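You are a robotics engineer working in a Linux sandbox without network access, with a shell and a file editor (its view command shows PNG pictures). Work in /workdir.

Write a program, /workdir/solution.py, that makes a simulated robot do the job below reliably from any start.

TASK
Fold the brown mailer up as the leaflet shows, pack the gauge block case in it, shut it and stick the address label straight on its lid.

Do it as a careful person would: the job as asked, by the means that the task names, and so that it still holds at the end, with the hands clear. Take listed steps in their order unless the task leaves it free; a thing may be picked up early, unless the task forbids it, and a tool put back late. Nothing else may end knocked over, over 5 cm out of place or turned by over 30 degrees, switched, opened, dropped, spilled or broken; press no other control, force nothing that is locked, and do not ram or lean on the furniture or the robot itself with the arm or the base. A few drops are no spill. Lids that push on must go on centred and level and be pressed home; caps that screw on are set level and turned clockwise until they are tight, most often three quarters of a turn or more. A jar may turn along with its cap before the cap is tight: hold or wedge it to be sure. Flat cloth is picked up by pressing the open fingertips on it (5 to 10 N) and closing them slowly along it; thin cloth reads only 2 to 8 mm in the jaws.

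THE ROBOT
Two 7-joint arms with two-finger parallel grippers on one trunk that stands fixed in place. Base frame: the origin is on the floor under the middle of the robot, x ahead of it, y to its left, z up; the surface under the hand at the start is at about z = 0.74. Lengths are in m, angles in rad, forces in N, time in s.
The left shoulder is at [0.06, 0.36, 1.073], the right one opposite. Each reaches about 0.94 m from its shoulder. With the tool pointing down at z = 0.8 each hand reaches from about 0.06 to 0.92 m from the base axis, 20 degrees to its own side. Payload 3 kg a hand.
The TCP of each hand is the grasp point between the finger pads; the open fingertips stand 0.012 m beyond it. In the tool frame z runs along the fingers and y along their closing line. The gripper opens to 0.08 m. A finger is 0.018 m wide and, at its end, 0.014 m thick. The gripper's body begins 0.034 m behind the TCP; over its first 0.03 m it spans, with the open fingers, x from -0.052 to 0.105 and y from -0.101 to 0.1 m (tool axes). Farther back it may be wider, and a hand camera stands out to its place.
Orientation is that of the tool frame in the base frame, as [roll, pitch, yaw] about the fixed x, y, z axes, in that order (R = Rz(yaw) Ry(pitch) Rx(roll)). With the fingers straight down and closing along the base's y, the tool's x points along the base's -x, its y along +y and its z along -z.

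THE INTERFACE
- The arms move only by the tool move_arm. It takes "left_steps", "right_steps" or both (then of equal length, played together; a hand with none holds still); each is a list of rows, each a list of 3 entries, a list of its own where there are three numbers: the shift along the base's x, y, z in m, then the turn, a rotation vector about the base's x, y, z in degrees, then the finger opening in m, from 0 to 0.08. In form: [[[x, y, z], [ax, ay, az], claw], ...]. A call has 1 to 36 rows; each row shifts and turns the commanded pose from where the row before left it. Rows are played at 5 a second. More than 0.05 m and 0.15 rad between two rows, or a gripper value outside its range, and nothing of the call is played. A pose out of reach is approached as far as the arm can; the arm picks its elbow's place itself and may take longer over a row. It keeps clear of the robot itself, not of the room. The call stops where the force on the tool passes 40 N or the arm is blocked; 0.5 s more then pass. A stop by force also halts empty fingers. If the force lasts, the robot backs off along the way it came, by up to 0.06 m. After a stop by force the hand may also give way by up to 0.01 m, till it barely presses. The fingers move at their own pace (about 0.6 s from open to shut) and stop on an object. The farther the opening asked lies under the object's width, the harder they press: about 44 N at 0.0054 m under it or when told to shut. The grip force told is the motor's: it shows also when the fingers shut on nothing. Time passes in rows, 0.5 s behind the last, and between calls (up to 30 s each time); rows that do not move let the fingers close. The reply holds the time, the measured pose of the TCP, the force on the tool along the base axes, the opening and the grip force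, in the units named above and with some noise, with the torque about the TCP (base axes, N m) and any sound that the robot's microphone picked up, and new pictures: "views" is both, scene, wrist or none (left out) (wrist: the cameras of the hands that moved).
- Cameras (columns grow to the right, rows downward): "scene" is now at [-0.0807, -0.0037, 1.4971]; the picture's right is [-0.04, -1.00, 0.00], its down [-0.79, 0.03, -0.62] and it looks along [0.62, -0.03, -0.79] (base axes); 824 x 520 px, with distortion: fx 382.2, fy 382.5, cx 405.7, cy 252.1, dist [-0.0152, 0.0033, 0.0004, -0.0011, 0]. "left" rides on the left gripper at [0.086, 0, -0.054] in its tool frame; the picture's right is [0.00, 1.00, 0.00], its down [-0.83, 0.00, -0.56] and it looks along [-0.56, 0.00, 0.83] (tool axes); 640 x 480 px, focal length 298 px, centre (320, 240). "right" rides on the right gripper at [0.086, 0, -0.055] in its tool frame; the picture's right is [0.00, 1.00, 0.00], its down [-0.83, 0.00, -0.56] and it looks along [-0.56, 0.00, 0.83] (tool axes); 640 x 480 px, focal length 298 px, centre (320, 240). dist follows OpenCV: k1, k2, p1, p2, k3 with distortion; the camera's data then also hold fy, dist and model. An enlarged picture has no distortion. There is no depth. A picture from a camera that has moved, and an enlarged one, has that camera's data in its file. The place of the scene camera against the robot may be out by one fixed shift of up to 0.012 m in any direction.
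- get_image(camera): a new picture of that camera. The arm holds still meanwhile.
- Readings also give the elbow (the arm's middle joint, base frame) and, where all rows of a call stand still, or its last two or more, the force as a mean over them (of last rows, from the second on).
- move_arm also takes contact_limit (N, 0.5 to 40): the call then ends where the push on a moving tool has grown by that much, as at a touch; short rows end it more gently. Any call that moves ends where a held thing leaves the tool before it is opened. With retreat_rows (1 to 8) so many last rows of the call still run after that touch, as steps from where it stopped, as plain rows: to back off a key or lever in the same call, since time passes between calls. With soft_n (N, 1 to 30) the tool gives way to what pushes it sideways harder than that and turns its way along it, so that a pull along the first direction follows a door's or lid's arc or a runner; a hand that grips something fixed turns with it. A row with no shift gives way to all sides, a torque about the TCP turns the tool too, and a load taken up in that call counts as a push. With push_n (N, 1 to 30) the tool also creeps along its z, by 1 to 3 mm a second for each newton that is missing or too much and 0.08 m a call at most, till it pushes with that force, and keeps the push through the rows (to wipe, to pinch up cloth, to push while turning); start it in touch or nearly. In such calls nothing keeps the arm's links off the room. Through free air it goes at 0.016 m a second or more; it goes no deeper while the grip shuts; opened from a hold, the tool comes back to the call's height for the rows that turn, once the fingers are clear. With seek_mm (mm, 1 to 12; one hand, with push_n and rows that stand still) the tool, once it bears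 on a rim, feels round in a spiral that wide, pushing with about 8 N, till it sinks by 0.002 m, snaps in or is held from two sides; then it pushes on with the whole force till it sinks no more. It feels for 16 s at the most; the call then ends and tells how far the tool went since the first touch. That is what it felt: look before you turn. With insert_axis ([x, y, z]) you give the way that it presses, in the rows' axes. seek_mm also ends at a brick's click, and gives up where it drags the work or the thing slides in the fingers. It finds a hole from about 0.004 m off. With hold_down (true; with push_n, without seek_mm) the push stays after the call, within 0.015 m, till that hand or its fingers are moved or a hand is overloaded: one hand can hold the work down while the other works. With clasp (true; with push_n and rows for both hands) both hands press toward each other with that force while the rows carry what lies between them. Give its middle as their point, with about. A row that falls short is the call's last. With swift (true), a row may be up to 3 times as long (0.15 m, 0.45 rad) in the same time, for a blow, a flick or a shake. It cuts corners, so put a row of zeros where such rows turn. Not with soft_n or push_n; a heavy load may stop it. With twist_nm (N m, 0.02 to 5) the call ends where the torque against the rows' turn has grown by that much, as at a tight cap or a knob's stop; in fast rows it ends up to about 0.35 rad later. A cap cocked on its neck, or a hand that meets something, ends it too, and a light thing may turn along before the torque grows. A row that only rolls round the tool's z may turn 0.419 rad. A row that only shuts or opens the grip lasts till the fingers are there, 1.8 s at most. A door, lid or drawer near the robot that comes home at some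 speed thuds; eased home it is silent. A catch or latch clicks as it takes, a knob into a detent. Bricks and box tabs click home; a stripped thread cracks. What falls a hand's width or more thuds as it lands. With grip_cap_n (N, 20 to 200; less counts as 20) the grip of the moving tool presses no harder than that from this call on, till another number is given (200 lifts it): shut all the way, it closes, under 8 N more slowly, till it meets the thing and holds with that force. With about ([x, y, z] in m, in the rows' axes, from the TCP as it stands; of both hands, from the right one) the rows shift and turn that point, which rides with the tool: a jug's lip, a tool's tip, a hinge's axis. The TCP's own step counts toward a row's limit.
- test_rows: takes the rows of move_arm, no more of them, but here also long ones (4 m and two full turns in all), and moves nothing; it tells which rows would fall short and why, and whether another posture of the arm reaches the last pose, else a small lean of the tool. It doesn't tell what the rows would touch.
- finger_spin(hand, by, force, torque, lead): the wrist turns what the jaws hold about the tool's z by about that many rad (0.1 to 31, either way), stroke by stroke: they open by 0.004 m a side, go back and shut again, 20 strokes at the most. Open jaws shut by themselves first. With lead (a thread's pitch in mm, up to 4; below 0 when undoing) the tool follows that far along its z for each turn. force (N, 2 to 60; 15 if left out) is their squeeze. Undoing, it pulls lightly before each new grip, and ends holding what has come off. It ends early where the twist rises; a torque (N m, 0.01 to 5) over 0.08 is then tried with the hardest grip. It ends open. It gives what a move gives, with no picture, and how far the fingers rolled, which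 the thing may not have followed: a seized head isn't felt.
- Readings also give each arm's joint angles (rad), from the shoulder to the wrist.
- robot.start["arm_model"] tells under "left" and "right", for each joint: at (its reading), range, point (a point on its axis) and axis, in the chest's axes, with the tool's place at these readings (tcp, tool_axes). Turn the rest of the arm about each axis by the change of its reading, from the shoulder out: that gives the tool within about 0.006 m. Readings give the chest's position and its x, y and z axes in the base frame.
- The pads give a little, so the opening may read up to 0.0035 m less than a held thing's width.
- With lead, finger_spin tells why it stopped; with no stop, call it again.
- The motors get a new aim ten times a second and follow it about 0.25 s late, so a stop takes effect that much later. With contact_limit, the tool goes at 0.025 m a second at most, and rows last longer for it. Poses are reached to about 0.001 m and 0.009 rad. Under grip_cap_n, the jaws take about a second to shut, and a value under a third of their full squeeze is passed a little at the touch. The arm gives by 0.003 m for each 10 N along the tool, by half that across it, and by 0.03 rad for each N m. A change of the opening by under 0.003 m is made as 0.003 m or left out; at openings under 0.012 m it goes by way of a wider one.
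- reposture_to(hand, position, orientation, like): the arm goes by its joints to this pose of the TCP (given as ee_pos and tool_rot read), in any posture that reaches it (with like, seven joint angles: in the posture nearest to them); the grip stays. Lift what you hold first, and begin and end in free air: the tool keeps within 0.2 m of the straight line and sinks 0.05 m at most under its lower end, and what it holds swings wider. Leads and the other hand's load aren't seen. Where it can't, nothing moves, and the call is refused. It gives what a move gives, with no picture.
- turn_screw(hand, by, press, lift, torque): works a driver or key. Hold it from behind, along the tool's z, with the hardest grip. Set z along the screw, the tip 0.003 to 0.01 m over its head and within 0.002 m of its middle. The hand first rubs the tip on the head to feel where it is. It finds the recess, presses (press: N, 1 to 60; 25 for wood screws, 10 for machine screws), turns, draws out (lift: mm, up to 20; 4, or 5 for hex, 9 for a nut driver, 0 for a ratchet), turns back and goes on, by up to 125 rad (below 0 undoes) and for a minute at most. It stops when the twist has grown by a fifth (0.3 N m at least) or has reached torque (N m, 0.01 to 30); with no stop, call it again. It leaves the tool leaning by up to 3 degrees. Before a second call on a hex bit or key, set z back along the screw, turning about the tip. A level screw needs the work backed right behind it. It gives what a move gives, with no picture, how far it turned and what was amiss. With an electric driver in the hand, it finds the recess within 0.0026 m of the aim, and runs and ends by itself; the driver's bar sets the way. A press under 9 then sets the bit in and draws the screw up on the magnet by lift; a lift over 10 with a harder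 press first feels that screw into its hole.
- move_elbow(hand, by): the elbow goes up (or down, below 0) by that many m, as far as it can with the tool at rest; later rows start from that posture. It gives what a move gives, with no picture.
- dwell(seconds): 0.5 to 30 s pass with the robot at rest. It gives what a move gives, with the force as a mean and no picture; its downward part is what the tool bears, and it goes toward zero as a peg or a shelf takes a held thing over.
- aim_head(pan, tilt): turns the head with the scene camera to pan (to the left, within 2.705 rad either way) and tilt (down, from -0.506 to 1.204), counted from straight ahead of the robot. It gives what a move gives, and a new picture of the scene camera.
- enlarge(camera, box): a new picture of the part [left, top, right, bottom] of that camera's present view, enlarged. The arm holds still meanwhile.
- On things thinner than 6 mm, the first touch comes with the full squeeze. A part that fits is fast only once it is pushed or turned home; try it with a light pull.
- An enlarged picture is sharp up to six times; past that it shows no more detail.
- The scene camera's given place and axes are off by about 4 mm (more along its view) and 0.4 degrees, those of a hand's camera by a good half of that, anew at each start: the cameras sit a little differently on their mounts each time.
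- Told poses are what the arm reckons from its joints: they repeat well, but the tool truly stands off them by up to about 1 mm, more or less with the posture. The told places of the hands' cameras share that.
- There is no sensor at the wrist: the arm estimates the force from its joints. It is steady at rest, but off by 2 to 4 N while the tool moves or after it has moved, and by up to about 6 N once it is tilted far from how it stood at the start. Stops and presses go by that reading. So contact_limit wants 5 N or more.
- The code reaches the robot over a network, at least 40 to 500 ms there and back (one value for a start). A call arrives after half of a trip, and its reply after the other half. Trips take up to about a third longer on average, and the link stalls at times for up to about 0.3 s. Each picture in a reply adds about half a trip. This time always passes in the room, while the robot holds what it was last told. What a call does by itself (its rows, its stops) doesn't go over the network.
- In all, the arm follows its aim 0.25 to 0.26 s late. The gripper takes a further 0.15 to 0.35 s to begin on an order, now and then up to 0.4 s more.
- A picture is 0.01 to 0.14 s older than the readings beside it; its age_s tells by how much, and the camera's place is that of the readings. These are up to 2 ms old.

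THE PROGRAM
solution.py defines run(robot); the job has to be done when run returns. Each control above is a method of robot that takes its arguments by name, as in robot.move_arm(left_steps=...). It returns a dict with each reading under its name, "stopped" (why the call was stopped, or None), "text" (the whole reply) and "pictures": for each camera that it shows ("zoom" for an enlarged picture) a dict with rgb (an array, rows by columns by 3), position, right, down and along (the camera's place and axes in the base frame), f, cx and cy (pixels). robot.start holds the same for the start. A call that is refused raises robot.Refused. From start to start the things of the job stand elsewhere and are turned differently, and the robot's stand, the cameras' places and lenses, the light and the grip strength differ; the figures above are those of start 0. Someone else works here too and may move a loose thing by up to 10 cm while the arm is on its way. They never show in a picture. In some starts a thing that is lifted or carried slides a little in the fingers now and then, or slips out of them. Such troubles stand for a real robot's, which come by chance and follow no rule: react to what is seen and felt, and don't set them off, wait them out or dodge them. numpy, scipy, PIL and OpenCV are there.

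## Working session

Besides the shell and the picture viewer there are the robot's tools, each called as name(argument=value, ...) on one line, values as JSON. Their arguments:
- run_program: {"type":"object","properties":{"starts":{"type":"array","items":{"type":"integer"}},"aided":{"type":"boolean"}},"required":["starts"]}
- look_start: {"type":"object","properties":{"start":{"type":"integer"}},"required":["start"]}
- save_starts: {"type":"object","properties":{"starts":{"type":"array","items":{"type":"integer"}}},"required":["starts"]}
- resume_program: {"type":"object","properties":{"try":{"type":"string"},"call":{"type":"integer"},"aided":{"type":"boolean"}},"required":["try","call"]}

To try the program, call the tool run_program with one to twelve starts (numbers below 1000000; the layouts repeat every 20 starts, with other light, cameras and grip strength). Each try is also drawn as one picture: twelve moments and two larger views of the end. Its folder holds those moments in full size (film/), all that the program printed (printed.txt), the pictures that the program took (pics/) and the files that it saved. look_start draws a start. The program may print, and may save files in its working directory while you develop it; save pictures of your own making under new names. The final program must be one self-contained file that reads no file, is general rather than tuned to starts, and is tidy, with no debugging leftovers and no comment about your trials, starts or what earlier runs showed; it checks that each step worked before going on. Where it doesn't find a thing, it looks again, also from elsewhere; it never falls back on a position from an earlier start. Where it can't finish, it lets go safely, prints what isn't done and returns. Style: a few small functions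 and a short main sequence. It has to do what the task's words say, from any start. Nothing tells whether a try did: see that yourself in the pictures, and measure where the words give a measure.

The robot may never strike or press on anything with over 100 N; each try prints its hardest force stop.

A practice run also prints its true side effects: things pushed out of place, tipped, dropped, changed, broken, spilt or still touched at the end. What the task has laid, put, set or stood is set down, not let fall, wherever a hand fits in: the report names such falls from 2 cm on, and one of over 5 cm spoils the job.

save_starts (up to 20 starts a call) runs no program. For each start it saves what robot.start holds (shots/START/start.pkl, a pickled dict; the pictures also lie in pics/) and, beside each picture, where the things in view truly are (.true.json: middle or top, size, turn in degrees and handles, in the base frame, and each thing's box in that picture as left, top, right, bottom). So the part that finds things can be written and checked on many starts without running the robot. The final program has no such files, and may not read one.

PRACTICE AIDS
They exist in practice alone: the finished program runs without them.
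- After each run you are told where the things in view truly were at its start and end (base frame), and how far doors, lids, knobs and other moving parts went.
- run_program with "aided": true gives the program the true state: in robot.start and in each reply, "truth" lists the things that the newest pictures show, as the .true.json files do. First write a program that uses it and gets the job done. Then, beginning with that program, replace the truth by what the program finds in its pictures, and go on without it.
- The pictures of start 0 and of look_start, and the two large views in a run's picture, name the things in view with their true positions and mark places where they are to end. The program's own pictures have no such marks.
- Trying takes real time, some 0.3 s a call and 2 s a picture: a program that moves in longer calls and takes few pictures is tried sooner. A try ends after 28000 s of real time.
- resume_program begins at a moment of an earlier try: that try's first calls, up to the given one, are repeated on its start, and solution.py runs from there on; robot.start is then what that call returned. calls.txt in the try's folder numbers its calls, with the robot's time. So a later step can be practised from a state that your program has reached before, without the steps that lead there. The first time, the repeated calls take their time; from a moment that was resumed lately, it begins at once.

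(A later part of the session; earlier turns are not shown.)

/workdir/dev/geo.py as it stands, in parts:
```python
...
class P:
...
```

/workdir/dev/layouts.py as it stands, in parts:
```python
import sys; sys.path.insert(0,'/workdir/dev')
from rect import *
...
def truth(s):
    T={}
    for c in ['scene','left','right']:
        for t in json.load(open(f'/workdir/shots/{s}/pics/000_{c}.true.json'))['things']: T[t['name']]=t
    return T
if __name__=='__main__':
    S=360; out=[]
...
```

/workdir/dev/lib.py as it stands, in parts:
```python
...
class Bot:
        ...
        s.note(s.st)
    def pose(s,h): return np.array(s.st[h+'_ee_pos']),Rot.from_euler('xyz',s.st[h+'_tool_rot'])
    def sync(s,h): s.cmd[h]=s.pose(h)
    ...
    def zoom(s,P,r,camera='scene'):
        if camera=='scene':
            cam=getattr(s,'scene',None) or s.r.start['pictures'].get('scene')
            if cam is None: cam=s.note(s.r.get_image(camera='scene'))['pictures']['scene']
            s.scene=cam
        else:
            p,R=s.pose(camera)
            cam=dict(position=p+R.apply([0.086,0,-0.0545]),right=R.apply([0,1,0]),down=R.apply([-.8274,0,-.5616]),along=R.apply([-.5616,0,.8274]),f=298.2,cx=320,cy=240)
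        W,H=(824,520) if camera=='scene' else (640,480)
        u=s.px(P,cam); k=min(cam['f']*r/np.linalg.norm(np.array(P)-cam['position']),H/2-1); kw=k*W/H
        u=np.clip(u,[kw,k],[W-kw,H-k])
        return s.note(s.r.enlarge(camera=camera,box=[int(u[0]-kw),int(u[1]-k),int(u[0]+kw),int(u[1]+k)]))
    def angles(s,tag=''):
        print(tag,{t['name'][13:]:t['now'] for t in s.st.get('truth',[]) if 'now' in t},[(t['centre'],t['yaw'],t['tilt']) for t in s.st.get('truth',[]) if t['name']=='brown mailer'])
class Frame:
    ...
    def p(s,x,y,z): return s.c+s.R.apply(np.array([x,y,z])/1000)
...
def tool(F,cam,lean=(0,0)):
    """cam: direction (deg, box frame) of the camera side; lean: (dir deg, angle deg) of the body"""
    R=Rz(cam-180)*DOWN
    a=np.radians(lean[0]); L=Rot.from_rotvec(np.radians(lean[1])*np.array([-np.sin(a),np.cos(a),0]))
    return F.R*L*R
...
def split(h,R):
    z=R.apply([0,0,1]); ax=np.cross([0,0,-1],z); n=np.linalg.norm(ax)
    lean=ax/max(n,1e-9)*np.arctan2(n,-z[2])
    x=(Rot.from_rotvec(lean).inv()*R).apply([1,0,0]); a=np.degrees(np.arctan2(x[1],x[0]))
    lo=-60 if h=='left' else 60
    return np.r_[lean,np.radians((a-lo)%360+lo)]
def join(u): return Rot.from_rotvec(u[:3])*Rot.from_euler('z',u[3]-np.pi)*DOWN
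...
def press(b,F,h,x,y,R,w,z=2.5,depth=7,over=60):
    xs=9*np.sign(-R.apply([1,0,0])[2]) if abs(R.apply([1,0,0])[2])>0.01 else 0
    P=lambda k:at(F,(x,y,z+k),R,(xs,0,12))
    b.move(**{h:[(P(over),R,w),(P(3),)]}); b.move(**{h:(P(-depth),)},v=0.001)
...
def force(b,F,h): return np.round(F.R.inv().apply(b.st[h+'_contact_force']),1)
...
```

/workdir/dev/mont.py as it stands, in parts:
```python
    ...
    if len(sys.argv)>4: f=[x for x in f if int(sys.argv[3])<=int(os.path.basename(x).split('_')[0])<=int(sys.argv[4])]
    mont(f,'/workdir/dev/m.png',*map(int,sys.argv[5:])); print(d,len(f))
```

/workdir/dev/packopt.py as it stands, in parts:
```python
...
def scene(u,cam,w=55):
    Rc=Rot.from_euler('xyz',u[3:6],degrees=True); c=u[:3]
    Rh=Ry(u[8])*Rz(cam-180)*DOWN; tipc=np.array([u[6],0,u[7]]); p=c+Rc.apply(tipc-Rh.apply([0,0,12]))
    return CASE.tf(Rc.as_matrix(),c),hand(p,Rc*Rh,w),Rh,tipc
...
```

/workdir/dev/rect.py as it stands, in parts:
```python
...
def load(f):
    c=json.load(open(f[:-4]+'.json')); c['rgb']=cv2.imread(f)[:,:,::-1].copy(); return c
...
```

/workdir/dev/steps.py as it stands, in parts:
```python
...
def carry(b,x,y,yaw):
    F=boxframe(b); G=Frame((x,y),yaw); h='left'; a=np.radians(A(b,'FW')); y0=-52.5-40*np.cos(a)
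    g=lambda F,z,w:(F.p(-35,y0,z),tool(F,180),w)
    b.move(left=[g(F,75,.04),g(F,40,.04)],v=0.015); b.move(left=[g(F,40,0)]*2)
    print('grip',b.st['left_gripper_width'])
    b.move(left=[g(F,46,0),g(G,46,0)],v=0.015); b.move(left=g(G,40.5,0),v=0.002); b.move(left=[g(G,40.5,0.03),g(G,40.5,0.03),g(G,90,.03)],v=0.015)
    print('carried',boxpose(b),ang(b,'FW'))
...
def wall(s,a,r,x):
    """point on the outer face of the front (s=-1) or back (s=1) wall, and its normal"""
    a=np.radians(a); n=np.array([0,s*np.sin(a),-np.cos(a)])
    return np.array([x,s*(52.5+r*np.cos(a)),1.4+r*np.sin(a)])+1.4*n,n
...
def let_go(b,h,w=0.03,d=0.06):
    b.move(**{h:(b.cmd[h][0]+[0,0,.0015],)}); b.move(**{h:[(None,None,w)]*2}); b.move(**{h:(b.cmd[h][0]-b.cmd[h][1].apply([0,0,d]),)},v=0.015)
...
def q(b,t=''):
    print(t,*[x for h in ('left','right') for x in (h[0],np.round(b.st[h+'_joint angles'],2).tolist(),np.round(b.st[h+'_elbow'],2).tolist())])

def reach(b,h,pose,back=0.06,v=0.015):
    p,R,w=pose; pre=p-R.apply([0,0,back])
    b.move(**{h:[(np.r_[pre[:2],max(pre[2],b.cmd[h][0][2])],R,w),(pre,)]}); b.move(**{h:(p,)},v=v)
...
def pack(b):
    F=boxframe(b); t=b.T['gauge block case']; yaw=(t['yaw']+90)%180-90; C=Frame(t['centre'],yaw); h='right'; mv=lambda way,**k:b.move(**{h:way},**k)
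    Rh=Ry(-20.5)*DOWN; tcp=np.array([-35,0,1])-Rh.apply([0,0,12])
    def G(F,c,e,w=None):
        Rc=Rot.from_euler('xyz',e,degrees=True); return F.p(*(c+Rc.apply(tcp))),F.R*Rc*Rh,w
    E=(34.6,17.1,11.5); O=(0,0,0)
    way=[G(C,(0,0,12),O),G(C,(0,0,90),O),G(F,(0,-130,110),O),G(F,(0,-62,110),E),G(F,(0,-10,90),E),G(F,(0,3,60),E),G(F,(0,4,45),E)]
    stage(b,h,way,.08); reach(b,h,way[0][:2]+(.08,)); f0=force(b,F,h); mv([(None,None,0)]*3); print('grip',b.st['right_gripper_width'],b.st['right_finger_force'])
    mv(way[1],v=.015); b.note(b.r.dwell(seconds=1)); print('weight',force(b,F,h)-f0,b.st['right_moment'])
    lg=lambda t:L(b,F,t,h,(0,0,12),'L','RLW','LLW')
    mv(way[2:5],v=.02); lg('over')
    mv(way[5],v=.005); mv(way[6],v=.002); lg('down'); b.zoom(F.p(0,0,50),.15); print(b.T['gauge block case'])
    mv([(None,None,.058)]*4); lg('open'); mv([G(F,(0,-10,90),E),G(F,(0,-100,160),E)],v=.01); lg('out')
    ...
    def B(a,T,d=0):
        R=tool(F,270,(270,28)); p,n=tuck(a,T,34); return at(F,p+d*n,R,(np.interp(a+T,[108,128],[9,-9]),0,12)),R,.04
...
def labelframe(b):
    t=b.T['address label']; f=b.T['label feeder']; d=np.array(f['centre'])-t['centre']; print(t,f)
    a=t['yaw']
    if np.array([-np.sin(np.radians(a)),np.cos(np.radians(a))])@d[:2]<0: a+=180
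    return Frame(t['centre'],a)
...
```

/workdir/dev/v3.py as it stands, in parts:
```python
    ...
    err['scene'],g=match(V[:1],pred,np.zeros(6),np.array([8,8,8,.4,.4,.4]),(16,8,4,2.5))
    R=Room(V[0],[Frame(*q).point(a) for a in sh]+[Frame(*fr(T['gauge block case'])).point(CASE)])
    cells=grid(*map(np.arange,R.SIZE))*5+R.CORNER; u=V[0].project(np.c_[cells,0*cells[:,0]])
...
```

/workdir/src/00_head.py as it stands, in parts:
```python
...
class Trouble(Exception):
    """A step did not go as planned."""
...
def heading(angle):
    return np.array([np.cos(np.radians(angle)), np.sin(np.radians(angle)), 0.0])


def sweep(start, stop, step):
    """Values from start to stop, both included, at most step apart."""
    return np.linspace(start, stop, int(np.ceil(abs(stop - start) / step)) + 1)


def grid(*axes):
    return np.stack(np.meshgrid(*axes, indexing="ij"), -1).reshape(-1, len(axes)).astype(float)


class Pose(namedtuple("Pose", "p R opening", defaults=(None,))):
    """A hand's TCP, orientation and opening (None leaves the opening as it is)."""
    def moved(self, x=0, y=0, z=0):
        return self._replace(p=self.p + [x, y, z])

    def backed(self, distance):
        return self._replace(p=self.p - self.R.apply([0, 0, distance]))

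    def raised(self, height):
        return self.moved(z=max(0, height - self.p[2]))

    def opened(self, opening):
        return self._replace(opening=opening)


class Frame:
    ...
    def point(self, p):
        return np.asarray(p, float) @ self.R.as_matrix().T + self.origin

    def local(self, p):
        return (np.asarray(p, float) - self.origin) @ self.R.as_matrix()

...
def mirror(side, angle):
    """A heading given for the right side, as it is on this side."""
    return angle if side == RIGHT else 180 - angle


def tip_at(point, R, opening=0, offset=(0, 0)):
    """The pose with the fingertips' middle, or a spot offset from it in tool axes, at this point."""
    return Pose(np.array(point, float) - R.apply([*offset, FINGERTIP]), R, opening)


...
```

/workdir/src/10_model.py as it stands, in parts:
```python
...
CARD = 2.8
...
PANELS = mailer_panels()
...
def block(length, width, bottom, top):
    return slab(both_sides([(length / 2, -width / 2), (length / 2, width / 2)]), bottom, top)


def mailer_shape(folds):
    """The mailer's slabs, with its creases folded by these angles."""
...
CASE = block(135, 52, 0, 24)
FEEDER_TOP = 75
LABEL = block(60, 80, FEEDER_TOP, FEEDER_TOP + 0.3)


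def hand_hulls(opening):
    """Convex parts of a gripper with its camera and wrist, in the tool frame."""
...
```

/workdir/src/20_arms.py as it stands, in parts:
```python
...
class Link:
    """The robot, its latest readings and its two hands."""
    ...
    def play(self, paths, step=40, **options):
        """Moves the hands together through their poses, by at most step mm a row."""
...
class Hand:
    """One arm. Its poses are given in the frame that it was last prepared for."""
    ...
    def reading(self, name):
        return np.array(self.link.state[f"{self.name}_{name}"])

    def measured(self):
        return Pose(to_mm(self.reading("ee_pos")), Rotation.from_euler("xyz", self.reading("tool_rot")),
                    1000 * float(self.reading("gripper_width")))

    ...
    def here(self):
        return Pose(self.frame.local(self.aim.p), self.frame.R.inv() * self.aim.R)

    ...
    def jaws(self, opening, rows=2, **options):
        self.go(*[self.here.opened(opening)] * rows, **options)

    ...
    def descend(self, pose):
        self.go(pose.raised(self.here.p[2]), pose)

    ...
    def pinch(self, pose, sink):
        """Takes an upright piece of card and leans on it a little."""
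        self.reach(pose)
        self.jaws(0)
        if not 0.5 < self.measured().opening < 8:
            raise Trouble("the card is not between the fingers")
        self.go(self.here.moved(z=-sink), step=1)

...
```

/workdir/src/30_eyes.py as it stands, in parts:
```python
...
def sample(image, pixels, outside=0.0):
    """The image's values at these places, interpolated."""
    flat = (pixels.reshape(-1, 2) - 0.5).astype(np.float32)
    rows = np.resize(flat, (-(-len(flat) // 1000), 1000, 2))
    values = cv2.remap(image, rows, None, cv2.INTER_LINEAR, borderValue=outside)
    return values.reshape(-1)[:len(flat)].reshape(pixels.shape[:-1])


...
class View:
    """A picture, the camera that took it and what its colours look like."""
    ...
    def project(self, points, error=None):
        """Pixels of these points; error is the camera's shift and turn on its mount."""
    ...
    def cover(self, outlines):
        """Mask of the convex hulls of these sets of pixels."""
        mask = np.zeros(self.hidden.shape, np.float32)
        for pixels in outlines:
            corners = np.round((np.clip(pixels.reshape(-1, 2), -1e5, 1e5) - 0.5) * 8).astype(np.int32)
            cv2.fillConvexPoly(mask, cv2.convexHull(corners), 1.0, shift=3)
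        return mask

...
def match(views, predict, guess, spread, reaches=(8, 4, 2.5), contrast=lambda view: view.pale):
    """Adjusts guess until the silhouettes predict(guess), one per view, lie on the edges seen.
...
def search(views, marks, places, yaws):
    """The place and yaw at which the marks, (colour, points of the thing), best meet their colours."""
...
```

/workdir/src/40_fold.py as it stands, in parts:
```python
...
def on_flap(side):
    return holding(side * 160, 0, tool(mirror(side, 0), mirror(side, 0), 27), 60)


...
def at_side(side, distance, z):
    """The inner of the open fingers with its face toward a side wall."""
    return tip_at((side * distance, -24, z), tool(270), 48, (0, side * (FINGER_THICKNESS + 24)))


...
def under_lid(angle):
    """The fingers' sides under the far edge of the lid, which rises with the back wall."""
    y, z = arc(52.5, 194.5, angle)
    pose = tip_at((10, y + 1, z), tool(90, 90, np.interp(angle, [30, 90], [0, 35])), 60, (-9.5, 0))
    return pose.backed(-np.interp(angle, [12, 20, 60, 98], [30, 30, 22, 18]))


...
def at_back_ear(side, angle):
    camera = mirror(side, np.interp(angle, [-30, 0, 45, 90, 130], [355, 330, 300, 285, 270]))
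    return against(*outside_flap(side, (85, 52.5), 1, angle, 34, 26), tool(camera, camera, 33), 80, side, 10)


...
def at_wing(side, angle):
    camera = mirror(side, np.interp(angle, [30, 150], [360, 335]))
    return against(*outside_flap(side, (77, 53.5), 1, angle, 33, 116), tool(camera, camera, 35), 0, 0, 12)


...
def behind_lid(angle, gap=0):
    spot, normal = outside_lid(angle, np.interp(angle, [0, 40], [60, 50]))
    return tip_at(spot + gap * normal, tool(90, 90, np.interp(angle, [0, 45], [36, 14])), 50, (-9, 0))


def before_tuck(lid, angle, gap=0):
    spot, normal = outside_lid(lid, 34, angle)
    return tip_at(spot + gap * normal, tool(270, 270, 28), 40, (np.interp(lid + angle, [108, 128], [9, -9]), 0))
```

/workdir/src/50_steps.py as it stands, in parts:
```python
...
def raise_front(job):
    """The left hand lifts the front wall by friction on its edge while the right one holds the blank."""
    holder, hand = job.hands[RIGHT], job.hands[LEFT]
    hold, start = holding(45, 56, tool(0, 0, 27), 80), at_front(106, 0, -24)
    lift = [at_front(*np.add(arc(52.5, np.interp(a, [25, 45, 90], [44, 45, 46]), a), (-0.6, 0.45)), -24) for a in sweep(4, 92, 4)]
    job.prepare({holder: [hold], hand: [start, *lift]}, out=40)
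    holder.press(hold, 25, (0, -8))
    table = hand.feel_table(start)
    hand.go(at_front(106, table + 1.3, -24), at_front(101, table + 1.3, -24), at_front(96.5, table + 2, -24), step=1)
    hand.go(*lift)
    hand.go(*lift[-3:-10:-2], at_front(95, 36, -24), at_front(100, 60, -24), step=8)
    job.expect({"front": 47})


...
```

```bash
cd /workdir/src; sed -i 's/a), (-0.6, 0.45)), -24)/a), (0, 0.45)), -24)/' 50_steps.py
cat > 35_room.py <<'E'
class Room:
    """The table's front edge and how high things stand on it."""

    CELL, CORNER, SIZE = 5, np.array([0, -750]), (200, 280)

    def __init__(self, views, scene, known):
        """The heights come from the scene picture and leave out the known slabs."""
        self.edge, self.slant = self.front_edge(views)
        things = (scene.light < -0.85) | (scene.card + scene.maroon > 0.6)
        things &= cv2.dilate(scene.cover(map(scene.project, known)), np.ones((9, 9))) == 0
        things = cv2.morphologyEx(np.float32(things), cv2.MORPH_OPEN, np.ones((2, 2)))
        things = cv2.morphologyEx(things, cv2.MORPH_CLOSE, np.ones((int(scene.picture["f"] / 9),) * 2))
        cells = grid(*map(np.arange, self.SIZE)) * self.CELL + self.CORNER
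        standing, heights = self.behind_edge(cells) > 25, np.zeros(len(cells))
        for z in range(0, 260, 10):
            standing &= sample(things, scene.project(np.c_[cells, np.full(len(cells), z)])) > 0.5
            heights += 10 * standing
        self.heights = heights.reshape(self.SIZE)

    @staticmethod
    def front_edge(views):
        """Where all views show the bright top to end: x at y = 0, and its change with y."""
        xs, ys, best = np.arange(150.0, 500, 2), sweep(-400, 200, 8), (-1,)
        for slant in sweep(-0.12, 0.12, 0.01):
            spots = grid(xs, ys, [0])
            spots[:, 0] += slant * spots[:, 1]
            rise = 0
            for view in views:
                light = sample(view.light, view.project(spots), np.nan).reshape(len(xs), len(ys))
                rise += np.nan_to_num(np.clip(light[4:] - light[:-4], -0.15, 0.15)).mean(1)
            best = max(best, (rise.max(), xs[rise.argmax() + 2], slant))
        return best[1:]

    def behind_edge(self, points):
        return points[..., 0] - self.edge - self.slant * points[..., 1]

    def clearance(self, slabs):
        """A function telling how far points, placed by rows of (x, y, yaw), stay from the things and these slabs."""
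        heights = np.float32(self.heights)
        for points in slabs:
            points = points.reshape(-1, 3)
            corners = np.int32(np.round((points[:, 1::-1] - self.CORNER[::-1]) / self.CELL))
            heights = np.maximum(heights, cv2.fillConvexPoly(0 * heights, cv2.convexHull(corners), points[:, 2].max()))
        levels = np.array([cv2.distanceTransform(np.uint8(heights <= z), cv2.DIST_L2, 3).clip(0, 20) -
                           cv2.distanceTransform(np.uint8(heights > z), cv2.DIST_L2, 3) for z in range(0, 280, 10)])

        def measure(points, places):
            places = np.array(places, float)[..., None, :]
            spots = (points[:, 0] + 1j * points[:, 1]) * np.exp(1j * np.radians(places[..., 2]))
            row, column = (np.int32(np.round((part + places[..., k] - self.CORNER[k]) / self.CELL)).clip(0, self.SIZE[k] - 1)
                           for k, part in enumerate((spots.real, spots.imag)))
            return self.CELL * levels[np.int32((points[:, 2] - 5) // 10).clip(0, len(levels) - 1), row, column].min(-1)

        return measure


def underside(parts):
    """A thinned-out cloud of the lowest points of these convex parts."""
    parts = [part.reshape(-1, 3) for part in parts]
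    points = np.concatenate([(share * part[:, None] + (1 - share) * part).reshape(-1, 3)
                             for part in parts for share in (0, 0.17, 0.33, 0.5)])
    points = points[np.argsort(points[:, 2])]
    return points[np.unique(np.round(points[:, :2] / 14), axis=0, return_index=True)[1]]


def hand_parts(poses):
    return [pose.R.apply(hull) + pose.p for pose in poses for hull in hand_hulls(pose.opening)]


E
cat > 45_job.py <<'E'
# ---------------------------------------------------------------- keeping track of things

ANYWHERE = grid(sweep(220, 900, 12), sweep(-500, 450, 12))
Thing = namedtuple("Thing", "name slabs marks contrast")
GAUGE_CASE = Thing("gauge block case", [CASE], [
    ("maroon", grid([-58, -46, 46, 58], [-17, 0, 17], [24])),
    ("yellow", grid([-26, -13, 0, 13, 26], [-9, 9], [24]))], lambda view: view.pale)
WAITING_LABEL = Thing("address label", [LABEL], [
    ("white", grid([-25, 25], [-33, -16, 0, 16, 33], [FEEDER_TOP])),
    ("dark", np.r_[grid([-48, -38, 38, 48], [0, 20, 40], [FEEDER_TOP]), grid([-40, 0, 40], [48, 68, 88], [FEEDER_TOP])])],
    lambda view: -view.light)


def placed(views, slabs, place):
    return [[view.project(Frame(*place).point(s)) for s in slabs] for view in views]


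def find(thing, views, places=ANYWHERE, yaws=np.arange(-180, 180, 7.5), slack=1):
    """Where the thing stands; its colours are sought in the first view, its edges in all."""
    place, _ = search(views[:1], thing.marks, places, yaws)
    place, score = search(views[:1], thing.marks, place[:2] + grid(*[sweep(-15, 15, 3)] * 2), place[2] + sweep(-8, 8, 2))
    place, share = match(views, partial(placed, views, thing.slabs), place, [10, 10, 8], (8 * slack, 6, 3), thing.contrast)
    if score < 0.7 or share < 0.4 / slack:
        raise Trouble(f"the {thing.name} is not to be seen")
    return Frame(*place)


class Job:
    """What is known of the table, the mailer, the case and the label."""

    def __init__(self, robot):
        self.link = Link(robot)
        self.hands = self.link.hands
        self.errors = {camera: np.zeros(6) for camera in ("scene", *HANDS.values())}
        self.folds = dict.fromkeys(PANELS, 0.0)
        self.box = self.case = self.label = self.room = self.scene = None

    def shape(self):
        return mailer_shape(self.folds)

    def mailer(self):
        slabs = list(self.shape().values())
        spots = [(0.6 * s[:, 1] + 0.4 * s[:, 1].mean(0))[::max(1, len(s) // 4)] for s in slabs]
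        return Thing("mailer", slabs, [("card", np.concatenate(spots))], lambda view: view.pale)

    def prepare(self, paths, out=0):
        for hand, path in paths.items():
            hand.prepare(self.box, path, out)

    def view(self, camera):
        view = View(camera, self.link.call("get_image", camera=camera)["pictures"][camera], self.errors)
        for hand in self.hands.values():
            if hand.name == camera:
                view.hidden = cv2.dilate(view.cover(map(view.project, hand_parts([hand.measured()])[:2])), np.ones((15, 15)))
        return view

    def zoom(self, centre, radius):
        """The scene camera's enlarged picture of a ball round this centre."""
        size = np.array(self.scene.light.shape[::-1])
        half = size / size[1] * min(self.scene.picture["f"] * radius / np.linalg.norm(centre - self.scene.eye), size[1] / 2)
        middle = np.clip(self.scene.project(centre), half, size - half)
        reply = self.link.call("enlarge", camera="scene", box=np.r_[middle - half, middle + half].astype(int).tolist())
        return View("scene", reply["pictures"]["zoom"], self.errors)

    def stand_back(self, middle, spread=200):
        """Both hands go up and to their sides, their cameras looking at this place."""
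        self.link.play({hand: [hand.here.raised(HOVER)] for hand in self.hands.values()}, 30)
        for side, hand in self.hands.items():
            place = [max(middle[0], 400), middle[1] - side * spread, 300]
            hand.prepare(Frame(), [Pose(np.array(place), tool(-90 * side, -90 * side, 20), 80)])

    def views(self):
        self.stand_back(self.box.point([0, 30, 0]))
        return [self.zoom(self.box.point([0, 40, 50]), 220), *map(self.view, HANDS.values())]

    def survey(self):
        """Finds everything, and measures on the flat blank how the cameras truly sit."""
        self.stand_back([400, 0], 400)
        self.link.call("aim_head", pan=0, tilt=0.88)
        self.scene = self.view("scene")
        self.box = find(self.mailer(), [self.scene])
        middle = self.box.point([0, 50, 0])
        views = [self.zoom(middle, 220)]
        for side, hand in self.hands.items():
            parked = hand.here
            for camera in (180, -90 * side, -10 * side):
                hand.prepare(Frame(), [Pose(middle + 90 * heading(camera) + 320 * UP, tool(camera), 80)])
                views.append(self.view(hand.name))
            hand.prepare(Frame(), [parked.opened(80)])
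        self.calibrate(views)
        self.case, self.label = self.locate(GAUGE_CASE), self.locate(WAITING_LABEL)
        self.room = Room([self.scene, *views], self.scene, [*map(self.box.point, self.mailer().slabs), *self.loose()])

    def calibrate(self, views):
        slabs, cameras = self.mailer().slabs, list(self.errors)

        def predict(values):
            errors = dict(zip(cameras, values[3:].reshape(-1, 6)))
            return [[view.project(Frame(*values[:3]).point(s), errors[view.camera]) for s in slabs] for view in views]

        guess = np.r_[self.box.origin[:2], self.box.yaw, np.zeros(18)]
        spread = np.r_[20, 20, 5, np.repeat([8, 0.4, 2, 0.25, 2, 0.25], 3)]
        values, share = match(views, predict, guess, spread, (24, 12, 6, 3))
        if share < 0.7:
            raise Trouble("the pictures of the blank do not agree")
        self.box = Frame(*values[:3])
        self.errors.update(zip(cameras, values[3:].reshape(-1, 6)))

    def locate(self, thing):
        """Finds a small thing in the scene camera's whole view, then in an enlarged one."""
        self.scene = self.view("scene")
        rough, _ = search([self.scene], thing.marks, ANYWHERE, np.arange(-180, 180, 10))
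        close = self.zoom(np.r_[rough[:2], thing.slabs[0][0, 1, 2]], 100)
        return find(thing, [close], rough[:2] + grid(*[sweep(-24, 24, 6)] * 2), rough[2] + sweep(-20, 20, 5))

    def loose(self):
        return [self.case.point(CASE), self.label.point(FEEDER), self.label.point(LABEL)]

    def expect(self, folds):
        self.folds.update(folds)
        self.look(list(folds))

    def look(self, changed=()):
        views = self.views()


E
cat >> 10_model.py <<'E'
E
python3 - <<'E'
s=open('10_model.py').read()
s=s.replace("FEEDER_TOP = 75\n","FEEDER_TOP = 75\nFEEDER = block(120, 118, 0, FEEDER_TOP) + [0, 43, 0]\n")
open('10_model.py','w').write(s)
E
cat > 55_place.py <<'E'
# ---------------------------------------------------------------- making room

def route(room, clearance, points, start, goal):
    """Frames by which a thing with these points gets from start to goal without brushing anything."""
    first, last = np.r_[start.origin[:2], start.yaw], np.r_[goal.origin[:2], goal.yaw]
    last[2] = first[2] + (last[2] - first[2] + 180) % 360 - 180
    spots = (first[:2] + last[:2]) / 2 + grid(sweep(-120, 120, 20), sweep(-140, 140, 20))
    spots = spots[room.behind_edge(spots) > 55]
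    routes = np.array([[first, [*spot, np.interp(early, [0, 1], [first[2], end])],
                        [*spot, np.interp(late, [0, 1], [first[2], end])], [*last[:2], end]]
                       for spot in spots for early, late in ((0, 0), (0, 0.5), (0, 1), (0.5, 0.5), (0.5, 1), (1, 1))
                       for end in (last[2], last[2] - 360 * np.sign(last[2] - first[2])) if abs(end - first[2]) < 225])
    legs = np.diff(routes, axis=1)
    gaps = np.concatenate([clearance(points, routes[:, :3] + share * legs) for share in sweep(0.07, 1, 0.07)], 1)
    cost = (np.minimum(gaps - 25, 0) ** 2).mean(1) + np.linalg.norm(legs, axis=2).sum(1) / 10
    best = routes[cost.argmin()]
    return [Frame(*place) for a, b in zip(best, best[1:]) for place in np.linspace(a, b, 2 + int(abs(b[2] - a[2]) / 10))[1:]]


def handiest(job, options, clearance):
    """Of these (hand, path in the base frame), the one that is both within easy reach and clear of things."""
    def merit(option):
        hand, path = option
        gap = clearance(underside(hand_parts(path)), [0, 0, 0])
        return min(hand.posture(Frame(), [path[0].raised(HOVER), *path])[1], 1, 0.5 + gap / 20)

    merits = [merit(option) for option in options]
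    return *options[np.argmax(merits)], max(merits)


def drag(job, frames, top, opening, cameras, clearance):
    """Presses the fingertips on a flat thing and slides it through these frames."""
    options = [(hand, [frame.pose(tip_at((0, 0, top), tool(camera), opening)) for frame in frames])
               for hand in job.hands.values() for camera in cameras]
    hand, path, _ = handiest(job, options, clearance)
    hand.prepare(Frame(), path)
    hand.press(path[0], 16)
    sunk = hand.here.p[2] - path[0].p[2]
    hand.go(*[pose.moved(z=sunk) for pose in path[1:]], step=10)
    hand.go(hand.here.moved(z=10), step=3)


def folding_site(job):
    """A place near the table's edge where the flat blank and the hands round it are clear of everything."""
    poses = [under_lid(a) for a in (12, 25, 40, 60, 80)]
    for side in HANDS:
        poses += [on_flap(side), at_side(side, 200, 0), at_back_ear(side, -32).backed(60), at_back_ear(side, -32)]
    places = grid(job.room.edge + sweep(70, 150, 10), sweep(-260, 200, 10), sweep(-102, -78, 6))
    gap = job.room.clearance(job.loose())(underside(hand_parts(poses) + job.mailer().slabs), places)
    wanted = [max(job.room.edge + 75, 350), 0, -90]
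    return Frame(*places[np.argmax(np.minimum(gap, 35) - np.abs(places - wanted) @ [0.1, 0.03, 0.6])])


def place_blank(job):
    goal, clearance = folding_site(job), job.room.clearance(job.loose())
    frames = route(job.room, clearance, underside(job.mailer().slabs), job.box, goal)
    drag(job, [job.box, *frames], CARD, 80, (0, 90, 180, 270), clearance)
    job.box = goal
    job.look()


def packing_site(job):
    """A place for the tray with room for the hands, away from the case and from the way to the label."""
    poses = [behind_lid(0, 5).backed(60), behind_lid(0), behind_lid(50), behind_lid(97), before_tuck(73, 105)]
    for side in HANDS:
        poses += [at_wing(side, -24).backed(60), at_wing(side, -24), at_wing(side, 160), on_label(-25, 67, 45, side)]
    tray = underside(job.mailer().slabs)
    places = grid(sweep(max(job.room.edge + 110, 430), 600, 10), sweep(-260, 160, 10), sweep(-70, -40, 10))
    picking = hand_parts([job.label.pose(on_label(y, 75, 35, LEFT)) for y in (-60, -28)])
    gap = np.minimum(job.room.clearance(job.loose())(underside(hand_parts(poses) + [tray]), places),
                     job.room.clearance([part for part in picking if part[:, 2].min() < 65])(tray[tray[:, 2] < 55], places))
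    gap = np.minimum(gap, np.linalg.norm(places[:, :2] - job.case.origin[:2], axis=1) - 200)
    return Frame(*places[np.argmax(np.minimum(gap, 35) - np.abs(places - [490, -30, -60]) @ [0.1, 0.03, 0.4])])


def place_tray(job):
    """The left hand carries the tray by its front wall."""
    hand, goal = job.hands[LEFT], packing_site(job)
    frames = route(job.room, job.room.clearance(job.loose()), underside(job.mailer().slabs), job.box, goal)
    grip = Pose(np.array([-35, -53, 40.0]), tool(180), 30)
    path = [frame.pose(grip.moved(z=6).opened(0)) for frame in (job.box, *frames)]
    hand.prepare(Frame(), [job.box.pose(grip), *path])
    hand.pinch(job.box.pose(grip), 0)
    hand.go(*path, step=15)
    hand.go(hand.here.moved(z=-5.5), step=2)
    hand.let_go(0)
    job.box = goal
    job.look()


E
cat > 60_pack.py <<'E'
# ---------------------------------------------------------------- packing and labelling

CASE_GRIP = tip_at((-35, 0, 1), tool(180, 180, 20.5))
SLANTED = Rotation.from_euler("xyz", (34.6, 17.1, 11.5), degrees=True)


def carrying(middle, R=Rotation.identity(), opening=0):
    """The hand with the gripped case's middle at this point."""
    return Pose(np.array(middle) + R.apply(CASE_GRIP.p), R * CASE_GRIP.R, opening)


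def case_grips(job, case):
    """For either end of the case, the right hand's way from gripping it to the front of the tray."""
    x, y, _ = job.box.local(case.origin)
    onward = [job.box.pose(carrying(spot)) for spot in ((x, min(y, -130), 112), (0, -130, 112))]
    ends = [Frame(*case.origin[:2], case.yaw + half_turn) for half_turn in (0, 180)]
    return [(job.hands[RIGHT], [end.pose(carrying((0, 0, 12), opening=80)), end.pose(carrying((0, 0, 112))), *onward])
            for end in ends]


def pack_case(job):
    """Lowers the case slantwise, so that the hand fits in beside the lid, and lets go once it is on the floor."""
    job.case = job.locate(GAUGE_CASE)
    hand, path, merit = handiest(job, case_grips(job, job.case), job.room.clearance(job.loose()[1:]))
    inward = [job.box.pose(carrying(spot, SLANTED)) for spot in ((0, -62, 110), (0, -10, 90), (0, 3, 60), (0, 4, 45))]
    hand.prepare(Frame(), path + inward)
    hand.reach(path[0])
    hand.jaws(0, 3)
    if not 45 < hand.measured().opening < 56:
        raise Trouble("the case is not between the fingers")
    hand.go(path[1], step=15)
    hand.go(*path[2:], *inward[:2], step=20)
    hand.go(inward[2], step=5)
    hand.go(inward[3], step=2)
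    hand.jaws(58, 4)
    hand.go(inward[1].opened(58), job.box.pose(carrying((0, -100, 160), SLANTED, 58)), step=10)
    job.look()


def on_label(y, z, pitch, camera_side, opening=0):
    """The fingertips at this spot of the label's middle line, pointing along it and down by pitch."""
    return tip_at((0, y, z), tool(mirror(camera_side, 0), 270, 90 - pitch), opening)


def stick_label(job):
    """Takes the label by its free end, lays its far end on the lid, lowers the rest and peels the finger off."""
    job.label = job.locate(WAITING_LABEL)
    target = Frame(*job.box.point([19, 0, 0])[:2], job.box.yaw)
    options = []
    for hand in job.hands.values():
        for side in HANDS:
            take = [on_label(y, z, 35, side, w) for y, z, w in ((-58, 81, 30), (-28, 75, 30), (-28, 90, 0), (-34, 135, 0))]
            lay = [on_label(y, z, 48, side) for y, z in ((-8, 135), (-8, 106), (-8, 99), (-15, 84), (-19, 73), (-21, 66))]
            options.append((hand, [*map(job.label.pose, take), *map(target.pose, lay)]))
    hand, path, _ = handiest(job, options, job.room.clearance([]))
    hand.prepare(Frame(), path)
    hand.descend(path[0])
    hand.go(path[1], step=5)
    hand.jaws(12, 3)
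    hand.jaws(0, 3)
    hand.go(*path[2:4], step=4)
    hand.go(*path[4:6], step=15)
    hand.go(*path[6:], step=3)
    hand.jaws(10, 3)
    hand.go(hand.here.moved(*-22 * heading(target.yaw + 90)), step=1.5)
    hand.go(hand.here.backed(40), step=10)
    job.look()


def press_label(job):
    hand = job.hands[RIGHT]
    dabs = [tip_at((19 + x, y, 48.6 - 0.05 * (52.5 - y)), tool(0)) for x in (-19, 0, 19) for y in (27, 9, -9, -27)]
    job.prepare({hand: dabs})
    hand.descend(dabs[0].raised(58))
    hand.go(*[pose for dab in dabs for pose in (dab.raised(58), dab.raised(52), dab, dab, dab, dab.raised(58))], step=6)
    job.look()


E
cat > ../dev/overlay.py <<'E'
# ======== development overlay
import builtins, pickle, base64, traceback
np.set_printoptions(precision=1,suppress=True,linewidth=220)
_LOG=open('log.txt','w')
def log(*a):
    _LOG.write(' '.join(f'{x:.2f}' if isinstance(x,float) else str(x) for x in a)+'\n'); _LOG.flush()
def print(*a): log('PRINT',*a); builtins.print(*a)
NAMES={'front':'front wall','back':'back wall','lid':'lid','tuck':'tuck flap'}
for _n in('left','right'):
    NAMES.update({f'{_n} back ear':f'{_n} back ear',f'{_n} front ear':f'{_n} front ear',f'{_n} wall':f'{_n} outer wall',f'{_n} rim':f'{_n} wall top',f'{_n} liner':f'{_n} inner wall',f'{_n} wing':f'{_n} lid wing'})
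def short(n): return ''.join(w[0] for w in NAMES[n].split()).upper()
TRUTH={}; DEV=dict(use_truth=True,n=0,verbose=False,save=True,fresh=set())
def tframe(name):
    t=TRUTH[name]; return np.array([t['centre'][0]*1e3,t['centre'][1]*1e3,t['yaw']])
def tfolds(): return {k:TRUTH['brown mailer '+v]['now'] for k,v in NAMES.items() if 'brown mailer '+v in TRUTH}
def fstr(f,keys=None): return ' '.join(f'{short(k)}={f[k]:.0f}' for k in (keys or NAMES) if k in f and (keys or abs(f[k])>1.5))
def place(F): return np.r_[F.origin[:2],F.yaw]
def dpl(a,b,m=360): d=a-b; d[2]=(d[2]+m/2)%m-m/2; return d
def note(st):
    DEV['fresh']={t['name'] for t in st.get('truth') or []}
    for t in st.get('truth') or []:
        o=TRUTH.get(t['name'])
        if o and 'centre' in t and not t['name'].startswith('brown mailer') and np.linalg.norm(np.subtract(o['centre'],t['centre']))>.004 and t['name'] not in DEV.get('held',()):
            log(f"@{st['clock']} MOVED",t['name'],o['centre'],o.get('yaw'),'->',t['centre'],t.get('yaw'),t.get('tilt'))
        TRUTH[t['name']]=t
_call=Link.call
def call(self,control,**a):
    st=_call(self,control,**a); note(st)
    for l in st.get('text','').split('\n'):
        if l and not l.startswith(('clock','left_','right_','chest','head','left joints','right joints','stopped: None','taken','stops so far','truth')) and 'times; it has' not in l: log(f"@{st['clock']} >>",l[:150])
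    if control=='move_arm':
        for h in self.hands.values():
            f=np.linalg.norm(h.reading('contact_force'))
            if f>DEV.get('fmax',(0,))[0]: DEV['fmax']=(round(float(f)),h.name,f"@{st['clock']}")
        if DEV['verbose']: log(f"  @{st['clock']}",*[x for h in self.hands.values() if h.name+'_steps' in a for x in(h.name[0],h.frame.local(h.measured().p),'f',h.force(),'w',round(h.measured().opening,1))],fstr(tfolds(),DEV.get('show')),tframe('brown mailer') if TRUTH else '')
    return st
Link.call=call
_posture=Hand.posture
def posture(self,frame,path):
    q,e=_posture(self,frame,path); DEV['ease']=e; return q,e
Hand.posture=posture
_prepare=Hand.prepare
def prepare(self,frame,path,out=0):
    try: _prepare(self,frame,path,out)
    finally:
        if DEV.get('ease',1)<0.7: log('   ease',self.name,float(DEV['ease']),len(path))
Hand.prepare=prepare
_feel=Hand.feel_table
def feel(self,pose):
    r=_feel(self,pose); log('   table',self.name,float(r),self.force()); return r
Hand.feel_table=feel
def save_views(job,views,tag,**more):
    if not DEV['save']: return
    DEV['n']+=1
    pickle.dump(dict(tag=tag,views=[(v.camera,{**v.picture,'rgb':cv2.imencode('.png',v.picture['rgb'])[1]},cv2.imencode('.png',np.uint8(v.hidden))[1]) for v in views],errors=job.errors,box=place(job.box),folds=dict(job.folds),truth=dict(TRUTH),tfolds=tfolds(),fresh=DEV['fresh'],clock=job.link.state['clock'],**more),open(f"look{DEV['n']:02d}.pkl",'wb'))
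def save_state(job):
    pickle.dump(dict(errors=job.errors,folds=job.folds,frames={k:place(getattr(job,k)) for k in('box','case','label')},room=(job.room.edge,job.room.slant,cv2.imencode('.png',np.uint8(job.room.heights/10))[1].tobytes()),openings={s:h.aim.opening for s,h in job.hands.items()}),open(f"state_{job.link.state['clock']}.pkl",'wb'))
def resume(robot,blob):
    d=pickle.loads(base64.b64decode(blob)); robot.start.setdefault('arm_model',d['arm_model']); job=Job(robot); note(robot.start)
    job.errors.update(d['errors']); job.folds=d['folds']
    for k,v in d['frames'].items(): setattr(job,k,Frame(*v))
    job.room=Room.__new__(Room); job.room.edge,job.room.slant=d['room'][:2]; job.room.heights=10.*cv2.imdecode(np.frombuffer(d['room'][2],np.uint8),0)
    job.scene=job.view('scene'); return job
_cal=Job.calibrate
def calibrate(self,views):
    save_views(self,[self.scene,*views],'calibrate'); _cal(self,views)
    log('calibrated',*[np.round(e,2).tolist() for e in self.errors.values()],'box err',dpl(place(self.box),tframe('brown mailer')) if TRUTH else '')
Job.calibrate=calibrate
_views=Job.views
def views(self):
    v=_views(self); DEV['views']=v; return v
Job.views=views
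_look=Job.look
def look(self,changed=()):
    before=dict(self.folds); b0=place(self.box)
    try: r=_look(self,changed)
    finally: save_views(self,DEV['views'],DEV.get('step',''),changed=list(changed),before=before,box0=b0)
    if TRUTH:
        tf=tfolds(); log(f"@{self.link.state['clock']} look",DEV.get('step',''),'true',tframe('brown mailer'),fstr(tf),'| err',dpl(place(self.box),tframe('brown mailer')),' '.join(f'{short(k)}{self.folds[k]-tf[k]:+.0f}' for k in tf if abs(self.folds[k]-tf[k])>2.5),'F',*DEV.pop('fmax',()))
        if DEV['use_truth']: self.box=Frame(*tframe('brown mailer')); self.folds.update(tf)
    else: log(f"@{self.link.state['clock']} look",DEV.get('step',''),place(self.box),fstr(self.folds),'F',*DEV.pop('fmax',()))
    save_state(self); return r
Job.look=look
_locate=Job.locate
def locate(self,thing):
    F=_locate(self,thing); log('located',thing.name,place(F),'err',dpl(place(F),tframe(thing.name),180) if thing.name in TRUTH else ''); return F
Job.locate=locate
_handiest=handiest
def handiest(job,options,clearance):
    r=_handiest(job,options,clearance); log('   handiest',r[0].name,[i for i,o in enumerate(options) if o[1] is r[1]],float(r[2])); return r
def steps(job,*todo):
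    for f,*a in todo:
        DEV['step']=f.__name__+''.join(f'{x:+d}' for x in a); DEV['held']={'pack_case':['gauge block case'],'stick_label':['address label']}.get(f.__name__,[])
        try: f(job,*a)
        except Exception: log(f"@{job.link.state['clock']} FAILED",DEV['step'],fstr(tfolds()),traceback.format_exc(-3)); return
ALL=[(place_blank,),(raise_front,),(crease_front,),(crack_back,),(crease_back,),(fold_ears,1),(fold_ears,-1),(roll_side,-1),(roll_side,1),(place_tray,),(fold_wing,1),(fold_wing,-1),(pack_case,),(fold_tuck,),(shut_lid,),(stick_label,),(press_label,)]
E
cat > ../dev/mk.sh <<'E'
#!/bin/bash
# mk.sh [run call]: solution.py = sources + overlay + stdin; with run/call embeds the state saved at or before that call as STATE
cd /workdir; { cat src/*.py dev/overlay.py; if [ -n "$1" ]; then python3 dev/state.py $1 $2; fi; cat -; } > solution.py; python3 -m py_compile solution.py
E
cat > ../dev/state.py <<'E'
import sys,glob,pickle,base64
d=glob.glob(f'/workdir/runs/{int(sys.argv[1]):03d}_*')[0]
t=[float(l.split()[1]) for l in open(d+'/calls.txt') if l.split()[0]==sys.argv[2]][0]
f=max((float(x.split('state_')[1][:-4]),x) for x in glob.glob(d+'/**/state_*.pkl',recursive=True) if float(x.split('state_')[1][:-4])<=t+.2)[1]
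s=pickle.load(open(f,'rb')); s['arm_model']=pickle.load(open('/workdir/shots/0/start.pkl','rb'))['arm_model']
print('STATE=',base64.b64encode(pickle.dumps(s)))
E
cd ..; mv dev/lib.py dev/old_lib.py; mv dev/steps.py dev/old_steps.py; dev/mk.sh <<'E'
def run(robot):
    job=Job(robot); note(robot.start); job.survey(); log('edge',job.room.edge,job.room.slant); save_state(job)
    steps(job,*ALL)
E
cat > dev/fake.py <<'E'
"""Kinematic stand-in for the robot, to catch programming errors and check sites offline."""
import sys,os,pickle,time; sys.path.insert(0,'/workdir/dev'); os.chdir('/tmp')
from layouts import truth
import glob
for f in sorted(glob.glob('/workdir/src/*.py')): exec(open(f).read())
exec(open('/workdir/dev/overlay.py').read()); log=builtins.print; DEV['save']=False
class Fake:
    class Refused(Exception): pass
    def __init__(s,n): s.start=pickle.load(open(f'/workdir/shots/{n}/start.pkl','rb')); s.st=dict(s.start,text='',clock=0); s.rows=0
    def move_arm(s,**a):
        for h in('left','right'):
            for d,r,w in a.get(h+'_steps',[]):
                assert np.linalg.norm(d)<.05 and np.linalg.norm(np.radians(r))<.15 and 0<=w<=.08,(d,r,w)
                s.st[h+'_ee_pos']=np.add(s.st[h+'_ee_pos'],d); s.st[h+'_tool_rot']=(Rotation.from_rotvec(r,degrees=True)*Rotation.from_euler('xyz',s.st[h+'_tool_rot'])).as_euler('xyz')
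                s.st[h+'_gripper_width']=max(w,.05 if DEV.get('step')=='pack_case' else .002); s.rows+=1
        return s.st
    def reposture_to(s,hand,position,orientation,like): s.st.update({hand+'_ee_pos':position,hand+'_tool_rot':orientation,hand+'_joint angles':like}); return s.st
    def dwell(s,seconds): return s.st
Hand.press=lambda self,pose,*a:self.descend(pose)
Job.look=lambda self,changed=():self.stand_back(self.box.point([0,30,0]))
Job.locate=lambda self,thing:self.case if thing is GAUGE_CASE else self.label
def setup(n):
    T=truth(n); job=Job(Fake(n)); fr=lambda k:np.array([T[k]['centre'][0]*1e3,T[k]['centre'][1]*1e3,T[k]['yaw']])
    job.box,job.case,job.label=[Frame(*fr(k)) for k in('brown mailer','gauge block case','address label')]
    V=[View(c,job.link.state['pictures'][c],job.errors) for c in job.errors]; _cal(job,V)
    job.room=Room(V,V[0],[*map(job.box.point,job.mailer().slabs),*job.loose()]); return job
if __name__=='__main__':
    for n in map(int,sys.argv[1:]):
        t0=time.time(); job=setup(n); print('=====',n,'edge',job.room.edge,place(job.box))
        for st in ALL:
            steps(job,st)
            if 'place' in st[0].__name__: log(st[0].__name__,place(job.box))
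        log('rows',job.link.robot.rows,'cpu',time.time()-t0)
E
sed -i 's/^def print(\*a): log(.PRINT.,\*a); builtins.print(\*a)/def print(*a): log("PRINT",*a)/' dev/overlay.py; python3 dev/fake.py 0
```

```text
PRINT ===== 0 edge 160.0 [ 465.6  -40.5 -104.1]
   handiest left [1] 1.0
place_blank [250.  30. -90.]
   ease left 0.325127912234322 24
   table left -2.0 [0. 0. 0.]
   ease left 0.30795772911937175 30
   ease left -0.6987015946234691 4
   ease left -0.7255267230429396 1
   ease left -0.7255267230429396 1
   ease right -1.1531314133524888 25
   ease right -0.33182362598397724 1
   ease left -2.219621470711581 25
   ease right -0.25713674252743957 2
   ease left -1.0243945708549385 45
   table left -2.0 [0. 0. 0.]
   ease left -0.6987015946234691 2
   ease right -0.5339528872080128 45
   table right -2.0 [0. 0. 0.]
   ease left 0.5403593644175391 8
place_tray [470. -40. -60.]
   handiest right [1] -0.7973250150680542
   ease right -0.8869979307318614 8
   handiest right [3] 0.8941118761650557
rows 2122 cpu 6.21610689163208
```

```bash
cd /workdir; python3 - <<'E'
s=open('src/35_room.py').read()
a=s.index('    @staticmethod'); b=s.index('    def behind_edge')
s=s[:a]+'''    @staticmethod
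    def front_edge(scene):
        """The farthest straight line at which the light steps up: its x at y = 0, and its change with y."""
        xs, ys, slants = np.arange(150.0, 520, 2), sweep(-500, 200, 8), sweep(-0.15, 0.15, 0.01)
        spots = grid(xs, slants, ys)
        light = sample(scene.light, scene.project(np.c_[spots[:, 0] + spots[:, 1] * spots[:, 2], spots[:, 2], 0 * spots[:, 0]]))
        light = light.reshape(len(xs), len(slants), len(ys))
        rise = np.percentile(light[4:] - light[:-4], 40, axis=2)
        lines = np.flatnonzero(rise.max(1) > 0.06)
        if not len(lines):
            raise Trouble("the table's edge is not to be seen")
        rise[:max(lines[-1] - 5, 0)] = 0
        row, column = np.unravel_index(rise.argmax(), rise.shape)
        return xs[row + 2], slants[column]

'''+s[b:]
s=s.replace('def __init__(self, views, scene, known):','def __init__(self, scene, known):').replace('self.front_edge(views)','self.front_edge(scene)').replace('"""The heights come from the scene picture and leave out the known slabs."""','"""The heights leave out the known slabs."""')
open('src/35_room.py','w').write(s)
s=open('src/45_job.py').read(); s=s.replace('Room([self.scene, *views], self.scene,','Room(self.scene,'); open('src/45_job.py','w').write(s)
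s=open('dev/fake.py').read(); s=s.replace('Room(V,V[0]','Room(V[0]'); open('dev/fake.py','w').write(s)
E
cat > dev/f1.py <<'E'
exec(open('/workdir/dev/fake.py').read().split("if __name__")[0])
log=lambda *a:None
tiles=[]
for n in range(20):
    job=setup(n); R=job.room; V=View('scene',job.link.state['pictures']['scene'],job.errors)
    A=folding_site(job); rt=route(R,R.clearance(job.loose()),underside(job.mailer().slabs),job.box,A)
    g=R.clearance(job.loose())(underside(job.mailer().slabs),[place(f) for f in rt])
    cells=grid(*map(np.arange,R.SIZE))*5+R.CORNER; u=V.project(np.c_[cells,0*cells[:,0]])
    im=np.stack([sample(V.picture['rgb'][...,k].astype(np.float32),u) for k in(2,1,0)],-1).reshape(*R.SIZE,3).astype(np.uint8)
    col=cv2.applyColorMap(R.heights.clip(0,255).astype(np.uint8),cv2.COLORMAP_JET); m=R.heights>0; im[m]=col[m]*.7+im[m]*.3
    im[np.abs(R.behind_edge(cells)).reshape(R.SIZE)<2.6]=(0,0,255); im=cv2.resize(im,None,fx=2,fy=2)
    px=lambda P:np.int32((P[:,1::-1]-R.CORNER[::-1])/2.5)
    for s in job.mailer().slabs: cv2.polylines(im,[px(A.point(s[:,0]))],True,(0,160,0))
    cv2.polylines(im,[px(np.array([f.origin for f in [job.box]+rt]))],False,(255,0,255))
    job.folds.update({k:90 for k in PANELS if k not in('floor','lid','tuck') and 'wing' not in k}); B=packing_site(job)
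    cv2.polylines(im,[px(B.point(job.mailer().slabs[0][:,0]))],True,(255,0,0),2)
    tiles.append(im[::-1,::-1][30:-40,50:-60].copy()); cv2.putText(tiles[-1],str(n),(5,320),0,.7,(0,0,0),2)
    builtins.print(n,R.edge,round(R.slant,2),place(A),g.min(),place(B))
cv2.imwrite('/workdir/dev/m.png',np.vstack([np.hstack(tiles[i:i+4]) for i in range(0,20,4)]))
E
python3 dev/f1.py
```

```text
0 298.0 0.0 [368. -50. -90.] 23.875 [470. -40. -60.]
1 398.0 -0.01 [ 468. -100.  -90.] 4.775 [508. -30. -60.]
2 400.0 0.0 [470.   0. -90.] 57.3 [510. -30. -60.]
3 298.0 0.0 [368.  20. -90.] 34.2325 [490.  30. -60.]
4 350.0 0.0 [ 420. -120.  -90.] 47.118 [490. -30. -60.]
5 346.0 0.0 [ 416. -160.  -90.] 11.6215 [494.4 -30.  -60. ]
6 248.0 0.0 [ 318. -100.  -96.] 28.65 [430. -40. -70.]
7 398.0 -0.01 [ 468. -130.  -90.] 56.668 [508. -30. -60.]
8 246.0 0.0 [ 316. -140.  -90.] 13.693 [450. -40. -60.]
9 396.0 0.0 [ 466. -110.  -90.] 14.325 [506. -30. -60.]
10 248.0 -0.01 [348.   0. -90.] 23.875 [470.  50. -60.]
11 302.0 0.01 [ 372.  -20. -102.] 4.775 [470.  20. -60.]
12 398.0 0.0 [468. -70. -96.] 32.793 [508. -30. -60.]
13 250.0 0.0 [320.   0. -90.] 39.6395 [430. -20. -60.]
14 294.0 0.02 [ 364. -150.  -90.] 54.772 [490. -40. -60.]
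15 348.0 0.0 [428. -70. -96.] 4.775 [495.9 -40.  -60. ]
16 300.0 0.0 [370.  30. -90.] 41.079002 [490.  70. -60.]
17 296.0 0.0 [366. -90. -90.] -4.775 [460.  40. -60.]
18 352.0 0.0 [432. -70. -90.] 23.875 [491.6 -30.  -60. ]
19 398.0 0.0 [468. -10. -90.] 16.3965 [508. -20. -60.]
```

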